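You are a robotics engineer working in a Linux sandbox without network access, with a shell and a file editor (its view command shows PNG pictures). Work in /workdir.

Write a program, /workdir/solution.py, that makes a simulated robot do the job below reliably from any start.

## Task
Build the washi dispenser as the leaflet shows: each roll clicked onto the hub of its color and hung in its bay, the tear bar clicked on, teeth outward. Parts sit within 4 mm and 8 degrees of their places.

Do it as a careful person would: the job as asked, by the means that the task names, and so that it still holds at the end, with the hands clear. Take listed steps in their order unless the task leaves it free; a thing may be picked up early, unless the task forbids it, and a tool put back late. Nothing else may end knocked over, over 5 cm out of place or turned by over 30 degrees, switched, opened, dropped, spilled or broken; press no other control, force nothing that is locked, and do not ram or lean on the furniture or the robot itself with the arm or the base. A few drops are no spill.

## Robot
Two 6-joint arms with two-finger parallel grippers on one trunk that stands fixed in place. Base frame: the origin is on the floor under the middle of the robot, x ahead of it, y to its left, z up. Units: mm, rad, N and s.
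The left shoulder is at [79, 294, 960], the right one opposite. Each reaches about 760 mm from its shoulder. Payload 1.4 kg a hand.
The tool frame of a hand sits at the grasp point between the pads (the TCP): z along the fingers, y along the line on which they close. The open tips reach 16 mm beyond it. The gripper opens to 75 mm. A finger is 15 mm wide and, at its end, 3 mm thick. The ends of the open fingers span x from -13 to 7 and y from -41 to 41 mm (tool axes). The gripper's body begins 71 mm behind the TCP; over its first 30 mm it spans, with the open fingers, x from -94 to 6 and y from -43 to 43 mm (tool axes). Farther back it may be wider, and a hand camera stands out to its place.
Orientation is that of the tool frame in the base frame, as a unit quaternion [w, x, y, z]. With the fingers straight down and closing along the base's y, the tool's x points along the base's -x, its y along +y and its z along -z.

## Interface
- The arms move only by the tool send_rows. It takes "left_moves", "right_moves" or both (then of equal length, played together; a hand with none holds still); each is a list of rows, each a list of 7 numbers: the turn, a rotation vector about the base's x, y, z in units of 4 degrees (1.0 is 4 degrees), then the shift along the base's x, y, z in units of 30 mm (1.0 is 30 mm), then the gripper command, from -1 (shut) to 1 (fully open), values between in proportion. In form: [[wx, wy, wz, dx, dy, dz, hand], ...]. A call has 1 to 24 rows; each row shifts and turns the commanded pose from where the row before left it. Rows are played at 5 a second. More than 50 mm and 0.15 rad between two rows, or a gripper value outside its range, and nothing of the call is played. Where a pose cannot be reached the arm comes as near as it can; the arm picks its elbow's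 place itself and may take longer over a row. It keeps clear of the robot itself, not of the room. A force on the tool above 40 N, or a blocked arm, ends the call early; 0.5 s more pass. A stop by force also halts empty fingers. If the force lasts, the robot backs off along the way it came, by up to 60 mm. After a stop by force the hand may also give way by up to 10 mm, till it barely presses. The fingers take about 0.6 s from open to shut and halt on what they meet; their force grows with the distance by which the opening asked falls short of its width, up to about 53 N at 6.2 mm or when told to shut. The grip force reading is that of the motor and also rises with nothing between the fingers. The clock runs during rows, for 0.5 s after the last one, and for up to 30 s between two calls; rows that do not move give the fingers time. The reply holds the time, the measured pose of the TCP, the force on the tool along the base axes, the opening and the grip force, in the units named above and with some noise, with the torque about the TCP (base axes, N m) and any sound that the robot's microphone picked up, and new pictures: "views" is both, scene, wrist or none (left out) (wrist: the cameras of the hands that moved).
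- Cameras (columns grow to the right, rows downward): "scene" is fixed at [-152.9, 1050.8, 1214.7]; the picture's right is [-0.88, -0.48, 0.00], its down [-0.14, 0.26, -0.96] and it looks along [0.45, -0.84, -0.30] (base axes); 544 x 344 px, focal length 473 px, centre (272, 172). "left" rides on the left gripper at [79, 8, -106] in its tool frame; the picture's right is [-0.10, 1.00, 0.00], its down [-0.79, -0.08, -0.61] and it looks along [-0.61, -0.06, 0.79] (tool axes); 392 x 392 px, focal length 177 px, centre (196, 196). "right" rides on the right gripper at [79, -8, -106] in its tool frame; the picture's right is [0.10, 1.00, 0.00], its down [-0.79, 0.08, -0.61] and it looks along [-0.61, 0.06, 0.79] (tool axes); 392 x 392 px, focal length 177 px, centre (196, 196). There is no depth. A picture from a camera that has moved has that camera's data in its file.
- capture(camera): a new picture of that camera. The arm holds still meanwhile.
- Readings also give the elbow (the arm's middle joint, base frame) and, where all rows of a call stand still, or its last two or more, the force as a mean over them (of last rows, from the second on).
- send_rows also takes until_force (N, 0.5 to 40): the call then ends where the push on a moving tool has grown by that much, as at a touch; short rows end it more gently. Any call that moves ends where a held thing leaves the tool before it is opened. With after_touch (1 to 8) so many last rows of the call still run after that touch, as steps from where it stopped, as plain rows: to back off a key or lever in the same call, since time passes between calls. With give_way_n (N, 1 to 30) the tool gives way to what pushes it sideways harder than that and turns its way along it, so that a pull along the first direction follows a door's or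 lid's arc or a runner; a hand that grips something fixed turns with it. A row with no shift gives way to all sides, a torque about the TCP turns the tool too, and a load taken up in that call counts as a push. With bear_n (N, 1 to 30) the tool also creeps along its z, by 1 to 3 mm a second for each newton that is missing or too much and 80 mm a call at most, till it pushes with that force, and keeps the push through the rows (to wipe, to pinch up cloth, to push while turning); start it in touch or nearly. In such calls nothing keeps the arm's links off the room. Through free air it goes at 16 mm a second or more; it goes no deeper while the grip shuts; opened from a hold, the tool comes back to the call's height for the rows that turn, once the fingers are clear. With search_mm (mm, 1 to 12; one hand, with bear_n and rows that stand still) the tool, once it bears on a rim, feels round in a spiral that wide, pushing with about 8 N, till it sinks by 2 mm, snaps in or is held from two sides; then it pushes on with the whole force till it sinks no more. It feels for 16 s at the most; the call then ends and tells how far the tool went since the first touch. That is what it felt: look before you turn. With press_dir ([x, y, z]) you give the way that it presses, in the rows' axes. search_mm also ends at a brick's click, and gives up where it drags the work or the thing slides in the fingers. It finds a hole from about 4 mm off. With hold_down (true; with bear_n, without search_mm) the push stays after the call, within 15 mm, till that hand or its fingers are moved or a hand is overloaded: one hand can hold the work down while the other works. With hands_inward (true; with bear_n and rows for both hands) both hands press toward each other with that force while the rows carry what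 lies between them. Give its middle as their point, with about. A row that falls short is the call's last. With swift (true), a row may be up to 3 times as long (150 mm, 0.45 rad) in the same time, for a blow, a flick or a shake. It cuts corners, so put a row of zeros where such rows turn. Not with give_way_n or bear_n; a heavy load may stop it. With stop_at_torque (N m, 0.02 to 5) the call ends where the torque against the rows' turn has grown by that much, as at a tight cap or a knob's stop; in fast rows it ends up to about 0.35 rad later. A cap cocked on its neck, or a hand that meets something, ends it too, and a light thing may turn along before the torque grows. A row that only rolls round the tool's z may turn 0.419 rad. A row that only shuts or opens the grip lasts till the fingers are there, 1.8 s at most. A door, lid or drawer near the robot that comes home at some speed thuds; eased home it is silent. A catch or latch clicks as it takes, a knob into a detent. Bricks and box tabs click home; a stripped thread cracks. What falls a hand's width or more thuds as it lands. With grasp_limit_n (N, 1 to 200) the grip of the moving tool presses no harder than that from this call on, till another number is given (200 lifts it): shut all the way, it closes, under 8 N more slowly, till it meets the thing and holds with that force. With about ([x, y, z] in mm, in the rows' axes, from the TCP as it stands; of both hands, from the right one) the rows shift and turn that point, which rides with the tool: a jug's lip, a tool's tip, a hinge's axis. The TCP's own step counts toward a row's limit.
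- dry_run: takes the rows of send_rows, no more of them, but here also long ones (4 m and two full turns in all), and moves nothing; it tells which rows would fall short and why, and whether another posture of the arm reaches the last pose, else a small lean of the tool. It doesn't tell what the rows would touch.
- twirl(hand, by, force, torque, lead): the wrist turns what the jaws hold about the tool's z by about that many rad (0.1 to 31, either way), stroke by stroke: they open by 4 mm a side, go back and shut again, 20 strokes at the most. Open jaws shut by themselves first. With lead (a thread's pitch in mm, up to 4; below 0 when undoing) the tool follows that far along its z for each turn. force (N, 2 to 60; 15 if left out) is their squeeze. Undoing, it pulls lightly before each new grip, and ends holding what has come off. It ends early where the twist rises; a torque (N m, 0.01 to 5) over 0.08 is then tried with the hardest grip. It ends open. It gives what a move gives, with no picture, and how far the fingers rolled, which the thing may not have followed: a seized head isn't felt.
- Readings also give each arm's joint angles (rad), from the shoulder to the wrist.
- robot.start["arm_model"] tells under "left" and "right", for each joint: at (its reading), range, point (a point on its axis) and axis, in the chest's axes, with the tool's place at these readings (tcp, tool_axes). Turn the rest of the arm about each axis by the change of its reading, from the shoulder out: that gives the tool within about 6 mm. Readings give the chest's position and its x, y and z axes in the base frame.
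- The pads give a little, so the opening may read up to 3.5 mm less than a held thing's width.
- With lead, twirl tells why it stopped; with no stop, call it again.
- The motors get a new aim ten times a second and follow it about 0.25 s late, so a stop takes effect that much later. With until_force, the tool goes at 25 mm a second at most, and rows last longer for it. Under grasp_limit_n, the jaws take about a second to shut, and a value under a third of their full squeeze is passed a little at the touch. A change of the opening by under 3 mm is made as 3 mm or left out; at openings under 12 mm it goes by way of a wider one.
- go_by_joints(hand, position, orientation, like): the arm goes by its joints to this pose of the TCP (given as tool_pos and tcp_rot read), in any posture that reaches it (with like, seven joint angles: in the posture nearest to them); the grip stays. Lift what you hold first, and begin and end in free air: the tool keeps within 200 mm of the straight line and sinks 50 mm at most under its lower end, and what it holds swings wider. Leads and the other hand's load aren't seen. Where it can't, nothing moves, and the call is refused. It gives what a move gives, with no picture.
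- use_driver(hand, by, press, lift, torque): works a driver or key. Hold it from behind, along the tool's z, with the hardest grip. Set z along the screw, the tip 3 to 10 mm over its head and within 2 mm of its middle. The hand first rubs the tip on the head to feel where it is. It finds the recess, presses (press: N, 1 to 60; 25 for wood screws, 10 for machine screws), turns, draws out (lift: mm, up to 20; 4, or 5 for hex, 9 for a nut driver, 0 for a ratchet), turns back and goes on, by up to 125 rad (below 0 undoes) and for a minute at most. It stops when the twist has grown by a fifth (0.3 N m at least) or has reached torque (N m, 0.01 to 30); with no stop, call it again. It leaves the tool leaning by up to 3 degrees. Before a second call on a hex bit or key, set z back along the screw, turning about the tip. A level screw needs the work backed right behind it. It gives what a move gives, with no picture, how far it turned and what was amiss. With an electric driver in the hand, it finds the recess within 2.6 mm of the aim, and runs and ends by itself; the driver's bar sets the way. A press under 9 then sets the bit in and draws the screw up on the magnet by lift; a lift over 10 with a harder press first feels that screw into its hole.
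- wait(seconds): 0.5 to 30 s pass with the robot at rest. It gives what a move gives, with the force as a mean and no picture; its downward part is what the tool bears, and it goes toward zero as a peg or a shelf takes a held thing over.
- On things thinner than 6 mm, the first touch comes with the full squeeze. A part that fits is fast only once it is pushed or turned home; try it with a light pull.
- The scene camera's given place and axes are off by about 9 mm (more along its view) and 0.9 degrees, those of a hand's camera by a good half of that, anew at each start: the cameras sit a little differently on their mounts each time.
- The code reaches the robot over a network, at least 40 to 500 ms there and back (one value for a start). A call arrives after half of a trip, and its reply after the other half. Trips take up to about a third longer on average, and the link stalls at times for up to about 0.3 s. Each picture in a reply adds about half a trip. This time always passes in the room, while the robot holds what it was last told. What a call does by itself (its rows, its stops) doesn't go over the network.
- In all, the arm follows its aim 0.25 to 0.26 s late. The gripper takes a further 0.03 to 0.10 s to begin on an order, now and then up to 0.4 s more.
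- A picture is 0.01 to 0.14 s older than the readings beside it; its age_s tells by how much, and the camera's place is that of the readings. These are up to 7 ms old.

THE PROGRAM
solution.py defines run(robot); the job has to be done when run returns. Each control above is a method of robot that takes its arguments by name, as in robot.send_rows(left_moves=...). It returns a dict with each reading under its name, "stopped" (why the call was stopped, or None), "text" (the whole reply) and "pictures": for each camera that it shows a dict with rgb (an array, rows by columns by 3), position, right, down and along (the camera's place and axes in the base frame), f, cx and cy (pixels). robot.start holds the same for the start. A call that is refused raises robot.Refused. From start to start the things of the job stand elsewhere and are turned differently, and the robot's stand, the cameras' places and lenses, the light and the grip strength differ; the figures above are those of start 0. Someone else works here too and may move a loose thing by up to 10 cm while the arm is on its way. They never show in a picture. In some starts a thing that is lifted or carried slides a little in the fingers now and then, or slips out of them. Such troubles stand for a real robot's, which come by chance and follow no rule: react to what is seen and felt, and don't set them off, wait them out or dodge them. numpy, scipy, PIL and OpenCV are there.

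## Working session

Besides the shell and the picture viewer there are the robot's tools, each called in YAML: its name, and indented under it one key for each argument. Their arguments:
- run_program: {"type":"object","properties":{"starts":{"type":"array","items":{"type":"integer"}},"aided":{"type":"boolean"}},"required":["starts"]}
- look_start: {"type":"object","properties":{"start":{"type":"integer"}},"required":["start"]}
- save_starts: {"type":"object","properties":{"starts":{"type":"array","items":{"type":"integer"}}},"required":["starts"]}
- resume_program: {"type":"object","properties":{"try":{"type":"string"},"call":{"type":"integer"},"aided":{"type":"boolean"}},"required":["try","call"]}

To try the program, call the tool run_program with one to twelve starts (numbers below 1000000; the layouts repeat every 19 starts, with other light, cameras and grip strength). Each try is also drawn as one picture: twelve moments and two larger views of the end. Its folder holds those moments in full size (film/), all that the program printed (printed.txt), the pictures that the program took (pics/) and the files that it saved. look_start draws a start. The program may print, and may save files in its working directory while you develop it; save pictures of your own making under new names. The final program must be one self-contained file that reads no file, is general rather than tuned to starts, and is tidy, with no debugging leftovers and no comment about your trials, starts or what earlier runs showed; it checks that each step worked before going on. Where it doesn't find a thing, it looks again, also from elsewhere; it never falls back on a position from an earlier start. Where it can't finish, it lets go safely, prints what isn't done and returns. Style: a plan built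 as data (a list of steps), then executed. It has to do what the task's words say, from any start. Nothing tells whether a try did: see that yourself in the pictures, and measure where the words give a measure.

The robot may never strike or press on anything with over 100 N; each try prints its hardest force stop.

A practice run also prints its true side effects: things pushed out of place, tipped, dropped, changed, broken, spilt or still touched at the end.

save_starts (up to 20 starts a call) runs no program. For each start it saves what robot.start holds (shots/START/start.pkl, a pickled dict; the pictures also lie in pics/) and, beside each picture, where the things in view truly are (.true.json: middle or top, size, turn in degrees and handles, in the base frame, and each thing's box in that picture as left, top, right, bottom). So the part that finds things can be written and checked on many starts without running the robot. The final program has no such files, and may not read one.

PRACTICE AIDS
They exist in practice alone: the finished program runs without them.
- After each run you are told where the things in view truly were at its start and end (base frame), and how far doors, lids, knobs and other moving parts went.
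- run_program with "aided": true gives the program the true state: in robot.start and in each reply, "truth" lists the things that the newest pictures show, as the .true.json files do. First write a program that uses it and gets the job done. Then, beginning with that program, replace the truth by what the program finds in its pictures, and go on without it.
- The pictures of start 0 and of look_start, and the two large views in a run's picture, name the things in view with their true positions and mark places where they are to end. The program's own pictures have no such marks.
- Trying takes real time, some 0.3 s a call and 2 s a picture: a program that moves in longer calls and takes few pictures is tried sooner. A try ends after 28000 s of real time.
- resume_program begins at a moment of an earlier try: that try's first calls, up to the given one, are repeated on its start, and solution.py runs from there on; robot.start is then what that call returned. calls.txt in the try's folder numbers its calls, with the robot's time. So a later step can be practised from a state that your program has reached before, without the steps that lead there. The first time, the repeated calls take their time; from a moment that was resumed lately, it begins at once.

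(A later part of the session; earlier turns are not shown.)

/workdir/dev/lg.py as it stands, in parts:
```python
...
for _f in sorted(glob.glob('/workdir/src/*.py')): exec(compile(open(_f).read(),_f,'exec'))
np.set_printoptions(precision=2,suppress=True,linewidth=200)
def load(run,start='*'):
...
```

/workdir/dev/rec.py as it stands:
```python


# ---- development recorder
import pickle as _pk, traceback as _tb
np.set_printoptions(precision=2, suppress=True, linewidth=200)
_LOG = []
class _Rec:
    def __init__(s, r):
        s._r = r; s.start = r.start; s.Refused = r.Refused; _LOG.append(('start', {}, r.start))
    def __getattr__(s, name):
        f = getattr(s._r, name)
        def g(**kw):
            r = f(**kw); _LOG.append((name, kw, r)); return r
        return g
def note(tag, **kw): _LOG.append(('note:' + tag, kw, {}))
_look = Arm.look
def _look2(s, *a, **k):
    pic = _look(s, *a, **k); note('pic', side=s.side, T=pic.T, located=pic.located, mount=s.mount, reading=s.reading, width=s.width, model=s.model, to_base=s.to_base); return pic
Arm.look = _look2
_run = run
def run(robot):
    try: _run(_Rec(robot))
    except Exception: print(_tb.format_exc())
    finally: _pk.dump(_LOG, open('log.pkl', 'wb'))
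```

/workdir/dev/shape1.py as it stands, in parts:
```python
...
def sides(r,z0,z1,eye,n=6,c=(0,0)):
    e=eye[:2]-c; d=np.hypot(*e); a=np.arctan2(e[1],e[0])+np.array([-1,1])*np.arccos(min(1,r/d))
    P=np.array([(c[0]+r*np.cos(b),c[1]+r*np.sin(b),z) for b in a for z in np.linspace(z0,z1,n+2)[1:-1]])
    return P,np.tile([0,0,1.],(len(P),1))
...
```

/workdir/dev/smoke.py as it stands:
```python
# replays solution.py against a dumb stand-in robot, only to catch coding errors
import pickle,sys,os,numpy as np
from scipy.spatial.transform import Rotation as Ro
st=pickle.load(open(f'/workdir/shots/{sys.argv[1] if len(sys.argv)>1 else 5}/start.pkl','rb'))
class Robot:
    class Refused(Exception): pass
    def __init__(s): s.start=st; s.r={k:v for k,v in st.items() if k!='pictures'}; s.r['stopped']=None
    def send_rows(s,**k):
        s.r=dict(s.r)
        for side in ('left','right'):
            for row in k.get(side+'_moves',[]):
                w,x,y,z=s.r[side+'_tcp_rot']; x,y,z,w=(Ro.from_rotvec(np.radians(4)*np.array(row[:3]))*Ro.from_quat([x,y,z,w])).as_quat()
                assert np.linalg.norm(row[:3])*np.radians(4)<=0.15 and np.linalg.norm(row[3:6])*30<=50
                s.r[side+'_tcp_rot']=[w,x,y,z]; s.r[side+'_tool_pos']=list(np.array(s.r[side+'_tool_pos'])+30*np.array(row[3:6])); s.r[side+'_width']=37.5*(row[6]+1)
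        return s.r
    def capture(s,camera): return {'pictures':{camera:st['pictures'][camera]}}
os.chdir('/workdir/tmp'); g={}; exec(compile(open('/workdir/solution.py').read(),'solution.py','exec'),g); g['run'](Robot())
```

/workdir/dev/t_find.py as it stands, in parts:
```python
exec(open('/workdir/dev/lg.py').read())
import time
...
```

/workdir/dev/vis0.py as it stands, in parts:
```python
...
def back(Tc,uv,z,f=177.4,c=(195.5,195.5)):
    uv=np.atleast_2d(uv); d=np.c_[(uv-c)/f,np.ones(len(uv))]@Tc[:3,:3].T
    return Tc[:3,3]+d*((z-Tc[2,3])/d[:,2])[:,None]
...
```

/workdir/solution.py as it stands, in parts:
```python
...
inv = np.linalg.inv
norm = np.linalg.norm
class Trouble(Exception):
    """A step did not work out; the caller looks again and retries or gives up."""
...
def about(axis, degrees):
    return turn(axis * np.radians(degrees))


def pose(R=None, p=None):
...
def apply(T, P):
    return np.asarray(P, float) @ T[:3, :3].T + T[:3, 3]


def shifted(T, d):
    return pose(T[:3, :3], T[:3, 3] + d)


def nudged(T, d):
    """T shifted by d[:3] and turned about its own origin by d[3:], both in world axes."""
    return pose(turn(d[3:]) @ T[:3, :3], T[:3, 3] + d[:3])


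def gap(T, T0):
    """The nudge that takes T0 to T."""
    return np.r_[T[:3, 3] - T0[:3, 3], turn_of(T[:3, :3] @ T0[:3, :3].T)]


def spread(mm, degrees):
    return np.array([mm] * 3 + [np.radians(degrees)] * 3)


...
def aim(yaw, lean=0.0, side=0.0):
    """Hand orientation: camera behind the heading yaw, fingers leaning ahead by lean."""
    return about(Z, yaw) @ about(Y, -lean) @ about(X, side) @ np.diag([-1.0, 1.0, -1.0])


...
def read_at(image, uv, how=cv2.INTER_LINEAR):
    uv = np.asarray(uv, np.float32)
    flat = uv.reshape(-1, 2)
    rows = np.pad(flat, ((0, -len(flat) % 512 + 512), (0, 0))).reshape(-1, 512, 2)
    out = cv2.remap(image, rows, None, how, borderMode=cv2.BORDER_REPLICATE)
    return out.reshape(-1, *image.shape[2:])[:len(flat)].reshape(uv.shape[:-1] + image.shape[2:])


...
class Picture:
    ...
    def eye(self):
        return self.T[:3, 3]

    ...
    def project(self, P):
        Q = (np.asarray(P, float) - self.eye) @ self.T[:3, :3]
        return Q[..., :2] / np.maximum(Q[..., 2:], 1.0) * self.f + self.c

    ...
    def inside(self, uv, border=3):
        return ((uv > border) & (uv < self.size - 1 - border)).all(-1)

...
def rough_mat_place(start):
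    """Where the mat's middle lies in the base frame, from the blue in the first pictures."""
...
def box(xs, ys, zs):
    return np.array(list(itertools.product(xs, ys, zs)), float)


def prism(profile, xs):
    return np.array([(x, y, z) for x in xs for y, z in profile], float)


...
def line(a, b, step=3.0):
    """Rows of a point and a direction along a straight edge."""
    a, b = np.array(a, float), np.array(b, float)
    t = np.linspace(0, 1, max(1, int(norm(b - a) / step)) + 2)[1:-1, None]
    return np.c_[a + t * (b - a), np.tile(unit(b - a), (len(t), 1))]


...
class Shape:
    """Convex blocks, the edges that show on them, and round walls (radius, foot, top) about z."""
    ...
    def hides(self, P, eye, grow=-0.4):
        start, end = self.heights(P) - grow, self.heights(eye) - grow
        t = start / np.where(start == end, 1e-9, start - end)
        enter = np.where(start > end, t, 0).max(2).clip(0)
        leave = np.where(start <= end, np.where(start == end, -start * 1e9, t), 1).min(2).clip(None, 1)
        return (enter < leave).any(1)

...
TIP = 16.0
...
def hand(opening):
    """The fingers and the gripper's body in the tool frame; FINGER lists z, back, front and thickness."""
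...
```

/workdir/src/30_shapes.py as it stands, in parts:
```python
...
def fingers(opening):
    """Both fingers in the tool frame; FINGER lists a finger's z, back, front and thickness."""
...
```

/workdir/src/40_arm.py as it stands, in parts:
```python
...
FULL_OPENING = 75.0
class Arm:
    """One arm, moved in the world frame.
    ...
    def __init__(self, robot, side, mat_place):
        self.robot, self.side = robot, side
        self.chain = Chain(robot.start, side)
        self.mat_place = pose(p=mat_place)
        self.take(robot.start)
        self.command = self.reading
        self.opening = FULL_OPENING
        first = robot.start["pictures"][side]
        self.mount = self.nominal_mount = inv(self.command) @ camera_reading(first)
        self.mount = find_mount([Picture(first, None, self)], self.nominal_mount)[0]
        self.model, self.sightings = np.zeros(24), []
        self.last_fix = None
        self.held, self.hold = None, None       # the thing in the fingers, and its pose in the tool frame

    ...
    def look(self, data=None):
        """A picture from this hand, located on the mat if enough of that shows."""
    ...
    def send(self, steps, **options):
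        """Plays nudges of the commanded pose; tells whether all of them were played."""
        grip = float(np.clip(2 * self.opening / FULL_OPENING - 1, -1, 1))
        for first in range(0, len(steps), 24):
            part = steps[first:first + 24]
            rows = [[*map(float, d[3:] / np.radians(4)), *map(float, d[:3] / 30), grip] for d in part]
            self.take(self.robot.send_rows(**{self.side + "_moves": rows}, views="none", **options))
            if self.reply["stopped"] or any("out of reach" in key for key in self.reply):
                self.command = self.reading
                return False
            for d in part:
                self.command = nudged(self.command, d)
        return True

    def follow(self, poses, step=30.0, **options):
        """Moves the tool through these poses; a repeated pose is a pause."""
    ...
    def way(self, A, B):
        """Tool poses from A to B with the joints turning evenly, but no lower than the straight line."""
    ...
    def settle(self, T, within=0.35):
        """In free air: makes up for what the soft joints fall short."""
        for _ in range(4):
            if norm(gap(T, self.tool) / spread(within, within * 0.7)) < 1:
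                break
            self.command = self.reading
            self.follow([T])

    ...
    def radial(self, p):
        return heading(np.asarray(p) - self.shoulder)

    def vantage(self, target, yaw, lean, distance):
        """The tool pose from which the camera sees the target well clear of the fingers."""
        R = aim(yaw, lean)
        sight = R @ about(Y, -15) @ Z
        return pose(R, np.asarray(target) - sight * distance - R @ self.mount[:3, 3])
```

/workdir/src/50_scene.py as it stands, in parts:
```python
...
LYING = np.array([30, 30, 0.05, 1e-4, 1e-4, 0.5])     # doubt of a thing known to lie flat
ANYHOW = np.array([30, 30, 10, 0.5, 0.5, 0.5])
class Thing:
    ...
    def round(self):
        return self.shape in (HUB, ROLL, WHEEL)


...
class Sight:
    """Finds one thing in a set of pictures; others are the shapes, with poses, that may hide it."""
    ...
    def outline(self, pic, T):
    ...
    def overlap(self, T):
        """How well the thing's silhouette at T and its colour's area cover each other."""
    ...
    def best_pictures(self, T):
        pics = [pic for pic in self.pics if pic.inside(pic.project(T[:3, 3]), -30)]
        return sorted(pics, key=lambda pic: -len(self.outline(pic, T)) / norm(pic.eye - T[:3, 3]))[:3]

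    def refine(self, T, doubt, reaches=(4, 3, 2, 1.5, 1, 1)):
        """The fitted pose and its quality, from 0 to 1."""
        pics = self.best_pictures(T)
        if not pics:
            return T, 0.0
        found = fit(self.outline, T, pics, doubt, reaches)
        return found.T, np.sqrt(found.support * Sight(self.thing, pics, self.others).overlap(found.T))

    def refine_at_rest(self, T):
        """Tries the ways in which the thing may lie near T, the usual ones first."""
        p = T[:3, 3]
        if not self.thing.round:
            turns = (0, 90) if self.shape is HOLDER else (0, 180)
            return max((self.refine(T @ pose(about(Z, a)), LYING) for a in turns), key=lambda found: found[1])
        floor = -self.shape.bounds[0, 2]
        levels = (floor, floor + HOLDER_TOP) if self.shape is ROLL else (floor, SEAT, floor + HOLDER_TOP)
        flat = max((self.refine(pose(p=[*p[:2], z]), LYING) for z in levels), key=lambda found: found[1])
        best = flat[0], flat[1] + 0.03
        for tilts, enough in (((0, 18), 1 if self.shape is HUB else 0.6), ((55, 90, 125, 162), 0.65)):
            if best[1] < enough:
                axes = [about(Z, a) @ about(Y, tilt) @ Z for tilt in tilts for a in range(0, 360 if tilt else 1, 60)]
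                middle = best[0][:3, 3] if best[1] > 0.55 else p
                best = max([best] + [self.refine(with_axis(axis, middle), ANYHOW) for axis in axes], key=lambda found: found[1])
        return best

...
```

```bash
cd /workdir; python3 - <<'E'
s=open('/workdir/src/50_scene.py').read()
s=s.replace("""        if not self.thing.round:
            turns = (0, 90) if self.shape is HOLDER else (0, 180)
            return max((self.refine(T @ pose(about(Z, a)), LYING) for a in turns), key=lambda found: found[1])
""","""        if not self.thing.round:
            both = [self.refine(T @ pose(about(Z, a)), LYING) for a in (0, 180)]
            return max(both, key=lambda found: self.whiteness(found[0]) if self.shape is BAR else found[1])
""")
s=s.replace("""    def refine_at_rest(self""","""    def whiteness(self, T):
        \"\"\"How much brighter the bar's blade shows than the same strip behind its back.\"\"\"
        strips = [apply(T, line((-60, y, 8.5), (60, y, 8.5))[:, :3]) for y in (-8.2, 9.2)]
        return sum(np.median(np.subtract(*(read_at(pic.soft, pic.project(P)).min(1) for P in strips)))
                   for pic in self.best_pictures(T))

    def refine_at_rest(self""")
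open('/workdir/src/50_scene.py','w').write(s)
E
cat > src/60_bench.py <<'E'


# ---------------------------------------------------------------- the bench: what is where, and how to move among it

COLOURS = ("pink", "yellow", "green", "purple")     # the leaflet's bays, from the left as seen from the rail
LEAFLET = Shape([prism([(185, -8), (280, 257), (420, 257), (420, -8)], (-600, 600))[:, [1, 0, 2]]])
SURVEY = (((-30, 230), 0, 0, 300), ((70, 230), 35, 10, 270), ((-70, 150), -35, -10, 250),
          ((-50, 30), 30, -5, 260), ((80, 60), -15, 15, 260))      # target, swing, lean, distance
SEEN = 0.5          # the least quality at which a thing counts as found


def raised(T, by):
    return shifted(T, Z * by)


def backed(T, by):
    return shifted(T, -T[:3, 2] * by)


def between(A, B, step):
    d = gap(B, A)
    count = int(norm(d[:3]) / step) + 1
    return [nudged(A, d * t / count) for t in range(1, count + 1)]


class Bench:
    def __init__(self, robot):
        place = rough_mat_place(robot.start)
        self.arms = [Arm(robot, side, place) for side in ("left", "right")]
        self.holder, self.stand = Thing("holder", "wood", HOLDER), Thing("stand", "wood", STAND)
        self.bar = Thing("tear bar", "red", BAR)
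        self.hubs = {c: Thing(c + " hub", c, HUB) for c in COLOURS}
        self.rolls = {c: Thing(c + " roll", c, ROLL) for c in COLOURS}
        self.things = [self.holder, self.stand, self.bar, *self.hubs.values(), *self.rolls.values()]
        self.parked = set()

    def other(self, arm):
        return self.arms[arm is self.arms[0]]

    def placed(self, without=()):
        """The shapes and poses of the things whose place is known."""
        for arm in self.arms:
            if arm.held:
                arm.held.T = arm.tool @ arm.hold
        return [(thing.shape, thing.T) for thing in self.things if thing.T is not None and thing not in without]

    # ---- room to move

    def clearance(self, arm, poses, opening, without=(), load=None, partner=True):
        """For each tool pose, the room that is left beyond a safe margin around the hand and its load."""
        points = hand(round(opening)).skin
        margins = np.interp(points[:, 2], (-70, 0), (7, 0.5))
        if load:
            points = np.r_[points, apply(load[1], load[0].shape.skin)]
            margins = np.r_[margins, np.zeros(len(points) - len(margins))]
            without = (*without, load[0])
        poses = np.asarray(poses)
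        W = points @ poses[:, :3, :3].transpose(0, 2, 1) + poses[:, None, :3, 3]
        room = W[..., 2].copy()
        obstacles = self.placed(without) + [(LEAFLET, np.eye(4))]
        if partner:
            obstacles.append((hand(round(self.other(arm).width)), self.other(arm).tool))
        for shape, T in obstacles:
            corners = apply(T, shape.corners)
            near = ((W > corners.min(0) - 25) & (W < corners.max(0) + 25)).all(2)
            if near.any():
                room[near] = np.minimum(room[near], shape.distance(apply(inv(T), W[near])))
        return np.minimum((room - margins).min(1), 18)

    def travel(self, arm, T, opening=None, without=(), share=False):
        """Takes the hand to T by the lowest free way."""
        if not share:
            self.park(self.other(arm))
        self.parked.discard(arm)
        load = (arm.held, arm.hold) if arm.held else None
        opening = arm.width if load else arm.opening if opening is None else opening
        start = arm.tool
        ends = self.clearance(arm, [start, T], opening, without, load)
        for level in min(start[2, 3], T[2, 3]) + np.array([0, 10, 20, 35, 55, 80, 120, 170]):
            A, B = (raised(E, max(0, level - E[2, 3])) for E in (start, T))
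            across = arm.way(A, B)
            poses = [A] + across + between(B, T, 20)
            if arm.room(poses).min() < 0.01:
                continue
            dense = [S for P, Q in zip([A] + across, across) for S in between(P, Q, 12)]
            away = [min(norm(S[:3, 3] - E[:3, 3]) / 6 + room for E, room in zip((start, T), ends)) for S in dense]
            if (self.clearance(arm, dense, opening, without, load) >= np.minimum(away, 9) - 0.5).all():
                break
        else:
            raise Trouble("no free way for the %s hand" % arm.side)
        dbg('travel', arm.side, T[:3, 3], 'level', round(level), len(poses))
        if not load:
            arm.opening = opening
        up = [A, A] if A[2, 3] > start[2, 3] else []
        down = [B, T] if B[2, 3] > T[2, 3] else []
        if not arm.follow(up + across + down + [T], step=22 if load else 35):
            raise Trouble("the %s hand was stopped on its way: %s" % (arm.side, arm.why))

    def park(self, arm):
        if arm not in self.parked and not arm.held:
            s = 1 if arm.side == "left" else -1
            self.travel(arm, inv(arm.to_base) @ pose(aim(15 * s), [300, 420 * s, 950]), share=True)
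            self.parked.add(arm)

    # ---- looking

    def sight(self, thing, pics):
        return Sight(thing, pics, self.placed([thing]))

    def search(self, thing, pics):
        T, quality = self.sight(thing, pics).search()
        dbg('search', thing.name, T is not None and T[:3, 3], round(quality, 2))
        thing.sure = quality > SEEN
        if thing.sure:
            thing.T = T
        return thing.sure

    def sweep(self, arm, swing=0):
        """Pictures of this arm's half of the mat."""
        s, pics = 1 if arm.side == "left" else -1, []
        for (x, y), turned, lean, distance in SURVEY:
            p = np.array([x, s * y, 0.0])
            views = [arm.vantage(p, arm.radial(p) + s * turned + swing, lean + more, distance) for more in range(0, 45, 5)]
            for T in [T for T, room in zip(views, arm.room(views)) if room > 0.12][:1]:
                self.travel(arm, T, FULL_OPENING)
                pics.append(arm.look())
        return [pic for pic in pics if pic.located]

    def survey(self, swing=0):
        pics = [pic for arm in self.arms for pic in self.sweep(arm, swing)]
        for thing in self.things:
            if not self.confirm(thing, pics):
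                self.search(thing, pics)
        return pics

    def confirm(self, thing, pics):
        """Refines the thing's pose if the pictures show it about where it was."""
        if thing.T is None:
            return False
        sight = self.sight(thing, pics)
        T, quality = sight.refine(thing.T, ANYHOW * [0.1, 0.1, 0.1, 0.15, 0.15, 1] if thing.round else LYING)
        if thing.round and T[2, 2] > 0.99 and thing.T[2, 2] > 0.9999:
            T, quality = sight.refine(thing.T, LYING)
        dbg('confirm', thing.name, T[:3, 3], 'moved', gap(T, thing.T) / spread(1, 1), round(quality, 2))
        thing.sure = quality > SEEN and norm(T[:3, 3] - thing.p) < 6
        if thing.sure:
            thing.T = T
        return thing.sure

    def vantages(self, arm, p, distance, count):
        """Reachable views of a point from different sides."""
        options = list(itertools.product(range(-90, 91, 15), (0, 10, 20, 30), (1, 1.25)))
        views = np.array([arm.vantage(p, arm.radial(p) + swing, lean, distance * far) for swing, lean, far in options])
        swing, lean, far = np.array(options).T
        score = -lean / 30 - 4 * far - 100 * (arm.room(views) < 0.1) - 100 * (views[:, 2, 3] < 72)
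        score -= 100 * (self.clearance(arm, views, FULL_OPENING, partner=False) < 8)
        if self.stand.T is not None and STAND.distance(apply(inv(self.stand.T), p[None]))[0] > 10:
            eyes = apply(inv(self.stand.T), (views @ arm.mount)[:, :3, 3])
            score -= 5 * STAND.hides(eyes, apply(inv(self.stand.T), p), 8)
        best = [np.argmax(score - np.abs(swing - 30 * (count > 1)) / 30)]
        if count > 1:
            best.append(np.argmax(score - np.abs(np.abs(swing - swing[best[0]]) - 60) / 20 - np.abs(swing) / 90))
        return [views[i] for i in best if score[i] > -50]

    def nearest_arm(self, p):
        return min(self.arms, key=lambda arm: norm((p - arm.shoulder)[:2]) + 1000 * bool(arm.held))

    def inspect(self, thing, arm=None, count=2):
        """Looks at a thing from close by, and all over the mat if it is no longer there."""
        for swing in (None, None, 0, 25, -25):
            if swing is not None or thing.T is None:
                self.survey(swing or 0)
                if not thing.sure:
                    continue
            viewer = arm or self.nearest_arm(thing.p)
            pics, was = [], thing.p
            for T in self.vantages(viewer, thing.p, 235 if thing.shape is STAND else 185, count):
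                self.travel(viewer, T, FULL_OPENING)
                pics.append(viewer.look())
            self.review(pics, thing)
            if self.search(thing, pics) and norm(thing.p - was) < 30:
                return pics
        raise Trouble("cannot find the " + thing.name)

    def review(self, pics, but=None):
        """Finds again any thing that should show in these pictures but has been moved."""
        for thing in self.things:
            if thing is but or thing.T is None or any(arm.held is thing for arm in self.arms):
                continue
            sight = self.sight(thing, [pic for pic in pics if pic.inside(pic.project(thing.p), 15)])
            shown = [pic for pic in sight.pics if len(sight.outline(pic, thing.T)) > 0.3 * len(thing.shape.edges)]
            if shown and self.sight(thing, shown).overlap(thing.T) < (0.75 if thing.shape is STAND else 0.3):
                dbg('review', thing.name, self.sight(thing, shown).overlap(thing.T))
                self.confirm(thing, pics) or self.search(thing, pics)
E
cat > src/70_hands.py <<'E'


# ---------------------------------------------------------------- taking and putting things

Grip = namedtuple("Grip", "tool width cost")       # the tool's pose in the thing's frame
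DOWN = np.diag([-1.0, 1.0, -1.0])
SPINS = [pose(about(Z, a)) for a in range(0, 360, 15)]


def pad_at(R, point, pad):
    """The tool pose with these axes that has the given point of its pads at that point."""
    return pose(R, np.asarray(point, float) - R @ pad)


def rim_grips(shape):
    """Across the round side of a hub, roll or wheel, from the side that its z points to."""
    grips = []
    for lean in (-10, 0, 10, 20, 30, 37):
        a = np.radians(lean)
        height = (-5.0 if shape is HUB else -5.3) + 5 * np.cos(a) + 7 * abs(np.sin(a))
        tool = pad_at(aim(0, lean), height * Z, np.array([-1.0, 0, TIP - 5]))
        grips += [Grip(spin @ tool, 28.2 if shape is HUB else 44.0, abs(lean - 8) / 25) for spin in SPINS]
    return grips


def face_grips():
    """A wheel by its two faces, beside the axle."""
    tools = [pad_at(about(X, side) @ DOWN, about(X, side) @ Z * 8.5, np.array([-0.5, 0, TIP])) for side in (90, -90)]
    return [Grip(spin @ tool, 19.0, 0.0) for tool in tools for spin in SPINS]


def spare(grip):
    return min(FULL_OPENING, grip.width + 17)


def merit(room, clear):
    """Zero for ample room in the joints and around the hand; minus infinity where either is lacking."""
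    good = -3 * (1 - np.clip(room / 0.3, 0, 1)) ** 2 - 3 * (1 - np.clip(clear / 7, 0, 1)) ** 2
    return np.where((room > 0.04) & (clear > -1.5), good, -np.inf)


class Hands:
    def __init__(self, bench):
        self.bench = bench

    def rate(self, arm, tools, opening, without, back=None):
        """How well the hand can come to each of these poses, straight down or along its fingers."""
        tools = np.array(tools)
        ways = np.array([[backed(T, d) if back else raised(T, d) for d in (0, 12, 30)] for T in tools])
        room = arm.room(ways[:, ::2].reshape(-1, 4, 4)).reshape(-1, 2).min(1)
        clear, ok = np.full(len(tools), -9.0), room > 0.04
        if ok.any():
            above_table = self.bench.clearance(arm, ways[ok].reshape(-1, 4, 4), opening, without, partner=False, slack=6)
            clear[ok] = above_table.reshape(-1, 3).min(1)
        eyes = (arm.to_base @ tools @ arm.mount)[:, :3, 3]
        return merit(room, clear) - 100 * (eyes[:, 0] < 215)

    def best_goal(self, arm, thing, hold, width, goals, onto=()):
        """The best of the thing's goal poses for this hold, and its merit."""
        poses = [goal @ spin for goal in goals for spin in (SPINS if thing.round else SPINS[:1])]
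        rating = self.rate(arm, [T @ inv(hold) for T in poses], width + 8, (thing, *onto))
        rating -= np.repeat(np.arange(len(goals)), len(poses) // len(goals)) * 0.1
        return poses[rating.argmax()], rating.max()

    def choose(self, thing, grips, worth, arms=None):
        """The arm and grip that best suit both the thing where it lies and what is to follow."""
        options = []
        for arm in arms or self.bench.arms:
            for width in {grip.width for grip in grips}:
                some = [grip for grip in grips if grip.width == width]
                rating = self.rate(arm, [thing.T @ grip.tool for grip in some], spare(some[0]), [thing], back=True)
                options += [(r - grip.cost, arm, grip) for r, grip in zip(rating, some) if r > -50]
        best, known = (-50, None, None), {}
        for rating, arm, grip in sorted(options, key=lambda option: -option[0]):
            if rating <= best[0]:
                break
            key = (arm, *(grip.tool[2] if thing.round else grip.tool.ravel()).round(2))
            if key not in known:
                known[key] = worth(arm, grip)
            if rating + known[key] > best[0]:
                best = rating + known[key], arm, grip
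        dbg('choose', thing.name, len(options), round(best[0], 2), best[1] and best[1].side)
        return best

    def take(self, arm, thing, grip):
        """Grips a thing that lies still; the hand stays where it is."""
        bench = self.bench
        bench.travel(arm, backed(thing.T @ grip.tool, 40), spare(grip))
        pic = arm.look()
        if not bench.confirm(thing, [pic]):
            raise Trouble("the %s is not where it was" % thing.name)
        tool = thing.T @ grip.tool
        arm.follow([backed(tool, 25)])
        arm.settle(backed(tool, 25), 0.7)
        if not arm.follow([tool], step=8):
            raise Trouble("something is in the way of the fingers")
        arm.settle(tool, 0.6)
        dbg('at grip', gap(arm.tool, tool) / spread(1, 1), arm.force)
        self.close(arm, thing, grip)

    def close(self, arm, thing, grip):
        arm.grip(0, rest=5)
        pic = arm.look()
        dbg('closed', arm.width, arm.reply[arm.side + '_grip_force'], gap(pic.tool, thing.T @ grip.tool) / spread(1, 1))
        if not -4.5 < arm.width - grip.width < 2.5:
            arm.grip(spare(grip))
            arm.follow([backed(arm.tool, 40)], step=12)
            raise Trouble("the fingers did not close on the " + thing.name)
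        arm.held, arm.hold = thing, self.squared(inv(pic.tool) @ thing.T, inv(grip.tool))
        self.feel(arm, pic, np.array([1, 0.3, 0.5, 0.01, 0.04, 0.01]))

    @staticmethod
    def squared(hold, meant):
        """A hold as the flat pads leave it: free to differ from the one meant only within their plane."""
        d = gap(hold, meant)
        return nudged(meant, d * [1, 0, 1, 0, 1, 0])

    def feel(self, arm, pic, doubt=np.array([1.5, 0.3, 1.5, 0.01, 0.06, 0.01])):
        """Measures how the thing sits in the fingers."""
        thing = arm.held
        if arm.width < 5:
            arm.held, thing.sure = None, False
            raise Trouble("the %s has slipped out" % thing.name)
        sight = Sight(thing, [pic.placed(pic.mount)], [(s, inv(pic.tool) @ T) for s, T in self.bench.placed([thing])])
        hold, quality = sight.refine(arm.hold, doubt)
        dbg('feel', thing.name, hold[:3, 3], gap(hold, arm.hold) / spread(1, 1), round(quality, 2))
        note('feel', hold=hold, shape=thing.name)
        arm.hold = hold

    def lift(self, arm, by=15):
        arm.command = arm.reading
        arm.follow([raised(arm.tool, by)], step=8)

    def release(self, arm, by=10, back=35):
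        thing = arm.held
        thing.T, arm.held = arm.tool @ arm.hold, None
        arm.grip(min(FULL_OPENING, arm.width + by))
        arm.command = arm.reading
        arm.follow([backed(arm.tool, back)], step=12)
E
python3 - <<'E'
s=open('/workdir/src/60_bench.py').read()
s=s.replace("load=None, partner=True):","load=None, partner=True, slack=0):").replace("room = W[..., 2].copy()","room = W[..., 2] + slack * (points[:, 2] > 0)")
open('/workdir/src/60_bench.py','w').write(s)
s=open('/workdir/src/40_arm.py').read()
s=s.replace("""            if self.reply["stopped"] or any("out of reach" in key for key in self.reply):
""","""            self.why = self.reply["stopped"] or next((v for k, v in self.reply.items() if "out of reach" in k), None)
            if self.why:
""").replace("        self.last_fix = None\n","        self.last_fix = self.why = None\n")
open('/workdir/src/40_arm.py','w').write(s)
s=open('/workdir/dev/rec.py').read()
s=s.replace("def note(","""_out = open('dbg.txt', 'w')
def dbg(*a): print('c%d' % sum(not n.startswith('note') for n, _, _ in _LOG[1:]), *a, file=_out, flush=True)
def note(""").replace("model=s.model, to_base=s.to_base)","model=s.model, to_base=s.to_base, things=[(t.name, t.T) for b in _B for t in b.things])")
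s=s.replace("_run = run","_B = []\n_init = Bench.__init__\ndef _init2(s, r): _init(s, r); _B.append(s)\nBench.__init__ = _init2\n_run = run")
s=s.replace("_LOG.append((name, kw, r)); return r","""_LOG.append((name, kw, r))
            extra = {k: v for k, v in r.items() if v is not None and not any(w in k for w in ('tool_pos', 'tcp_rot', 'wrist_', '_width', 'grip_force', 'joint angles', 'elbow', 'chest', 'time_s', 'text', 'pictures', 'truth', 'mean force', 'mean torque'))}
            if extra: dbg('EXTRA', extra)
            return r""")
s=s.replace("except Exception: print(_tb.format_exc())","except Exception: dbg(_tb.format_exc()); print(_tb.format_exc()[-300:])")
open('/workdir/dev/rec.py','w').write(s)
s=open('/workdir/dev/lg.py').read()
s=s.replace("np.set_printoptions","def dbg(*a): print(*a)\ndef note(*a,**k): pass\nnp.set_printoptions",1)
open('/workdir/dev/lg.py','w').write(s)
E
cat > dev/e5.py <<'E'

def holes(b): return [b.holder.T @ pose(p=c) for c in box((-HOLE, HOLE), (-HOLE, HOLE), (SEAT,))]
def down_to(arm, T, tag):
    for dz in (6, 3, 1, 0, -1, -2, -4):
        arm.follow([raised(T, dz)] * 3, step=5); dbg(tag, dz, gap(arm.tool, T) / spread(1, 1), arm.force)
def run(robot):
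    b = Bench(robot); h = Hands(b); L, R = b.arms
    b.survey()
    T = pose(aim(-20, 15), [-60, 120, 100]); b.travel(L, T); p0 = L.look(); r0 = L.reading; c0 = L.command
    for ax in range(3):
        for st in [.4, .4, .4, -.4, -.4, -.4, -1, 1]:
            L.send([np.r_[np.eye(3)[ax] * st, 0, 0, 0]]); r1 = L.reading; pic = L.look()
            dbg('step', ax, st, 'cmd', gap(L.command, c0)[:3], 'reply', gap(r1, r0)[:3], 'cam', gap(L.reading, r0)[:3], 'true', gap(pic.tool, p0.tool)[:3])
    hub, roll = b.hubs['pink'], b.rolls['pink']
    b.inspect(hub)
    goals = sorted(holes(b), key=lambda T: -min(70, *(norm(T[:3, 3] - t.p) for t in b.things if t.round and t is not hub)))
    _, arm, grip = h.choose(hub, rim_grips(HUB), lambda a, g: h.best_goal(a, hub, inv(g.tool), g.width, goals)[1])
    h.take(arm, hub, grip); h.lift(arm)
    goal, _ = h.best_goal(arm, hub, arm.hold, grip.width, goals)
    b.travel(arm, raised(goal, 12) @ inv(arm.hold)); pic = arm.look(); h.feel(arm, pic)
    T = goal @ inv(arm.hold); arm.settle(raised(T, 8)); pic = arm.look(); h.feel(arm, pic); arm.settle(raised(T, 8))
    down_to(arm, T, 'hub'); pic = arm.look(); h.feel(arm, pic); h.release(arm)
    b.inspect(hub); b.inspect(roll, count=1)
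    _, arm, grip = h.choose(roll, rim_grips(ROLL), lambda a, g: h.best_goal(a, roll, inv(g.tool), g.width, [hub.T], [hub])[1])
    h.take(arm, roll, grip); h.lift(arm)
    goal, _ = h.best_goal(arm, roll, arm.hold, grip.width, [hub.T], [hub])
    b.travel(arm, raised(goal, 28) @ inv(arm.hold)); pic = arm.look(); h.feel(arm, pic)
    T = goal @ inv(arm.hold); arm.settle(raised(T, 20)); pic = arm.look(); h.feel(arm, pic); arm.settle(raised(T, 20))
    for dz in (17, 14, 11, 8, 5, 3, 1, 0, -2, -4, -6, -8):
        ok = arm.follow([raised(T, dz)] * 3, step=5); dbg('roll', dz, gap(arm.tool, T) / spread(1, 1), arm.force)
        if not ok or 'click' in arm.reply['text']: break
    pic = arm.look(); h.feel(arm, pic); h.lift(arm, 25); pic = arm.look(); h.feel(arm, pic)
    b.park(R); b.stand.T is None or [ (b.travel(R, V, share=True), R.look()) for V in b.vantages(R, b.stand.p + 25 * Z, 190, 2)]
E
cat > dev/mk.sh <<'E'
cd /workdir; cat src/*.py $1 dev/rec.py > solution.py; python3 -m pyflakes solution.py 2>/dev/null | head; python3 -m py_compile solution.py
E
sh dev/mk.sh dev/e5.py; python3 dev/smoke.py | tail -5; tail -5 tmp/dbg.txt
```

```text
  File "solution.py", line 827, in p
    return self.T[:3, 3]
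           ~~~~~~^^^^^^^
TypeError: 'NoneType' object is not subscriptable

  File "solution.py", line 827, in p
    return self.T[:3, 3]
           ~~~~~~^^^^^^^
TypeError: 'NoneType' object is not subscriptable
```

run_program:
  starts: [5]
  aided: true

```text
start 5: the program ran to its end; ended at 209 s after 162 calls; force stops 0; side effects: wd roll pink is still touched; picture: runs/009_start5/film.png
truly, at the start (base frame, mm): dispenser stand middle [430.0, -15.0, 774.0], turned -87.0 degrees; pink hub middle [446.0, 143.0, 763.0], turned -10.0 degrees; yellow hub middle [372.0, 177.0, 763.0], turned 22.0 degrees; green hub middle [361.0, 337.0, 762.0], turned 164.0 degrees; purple hub middle [349.0, 238.0, 762.0], turned 119.0 degrees; pink washi roll middle [336.0, -21.0, 755.0], turned -93.0 degrees; yellow washi roll middle [341.0, -208.0, 755.0], turned -110.0 degrees; green washi roll middle [306.0, -114.0, 755.0], turned -55.0 degrees; purple washi roll middle [435.0, -263.0, 755.0], turned 114.0 degrees; tear bar middle [520.0, -94.0, 752.0], turned 86.0 degrees; blue work mat middle [412.0, 17.0, 744.0], turned -91.0 degrees; hub holder middle [454.0, 221.0, 752.0], turned -91.0 degrees; washi dispenser leaflet middle [732.0, 85.0, 873.0], turned -86.0 degrees
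truly, at the end (base frame, mm): dispenser stand middle [430.0, -15.0, 774.0], turned -87.0 degrees; pink hub middle [493.0, 181.0, 766.0], turned -11.0 degrees; yellow hub middle [372.0, 177.0, 763.0], turned 22.0 degrees; green hub middle [361.0, 337.0, 762.0], turned 164.0 degrees; purple hub middle [349.0, 238.0, 762.0], turned 119.0 degrees; pink washi roll middle [493.0, 181.0, 782.0], turned -64.0 degrees; yellow washi roll middle [341.0, -208.0, 755.0], turned -110.0 degrees; green washi roll middle [306.0, -114.0, 755.0], turned -55.0 degrees; purple washi roll middle [435.0, -263.0, 755.0], turned 114.0 degrees; tear bar middle [520.0, -94.0, 752.0], turned 86.0 degrees; hub holder middle [454.0, 221.0, 752.0], turned -91.0 degrees; blue work mat middle [412.0, 17.0, 744.0], turned -91.0 degrees; washi dispenser leaflet middle [732.0, 85.0, 873.0], turned -86.0 degrees
truly, parts that move: cats drawer slides from 0 (shut) to 302 (open) mm: 0 at the start, 0 to 0 on the way, 0 at the end
```

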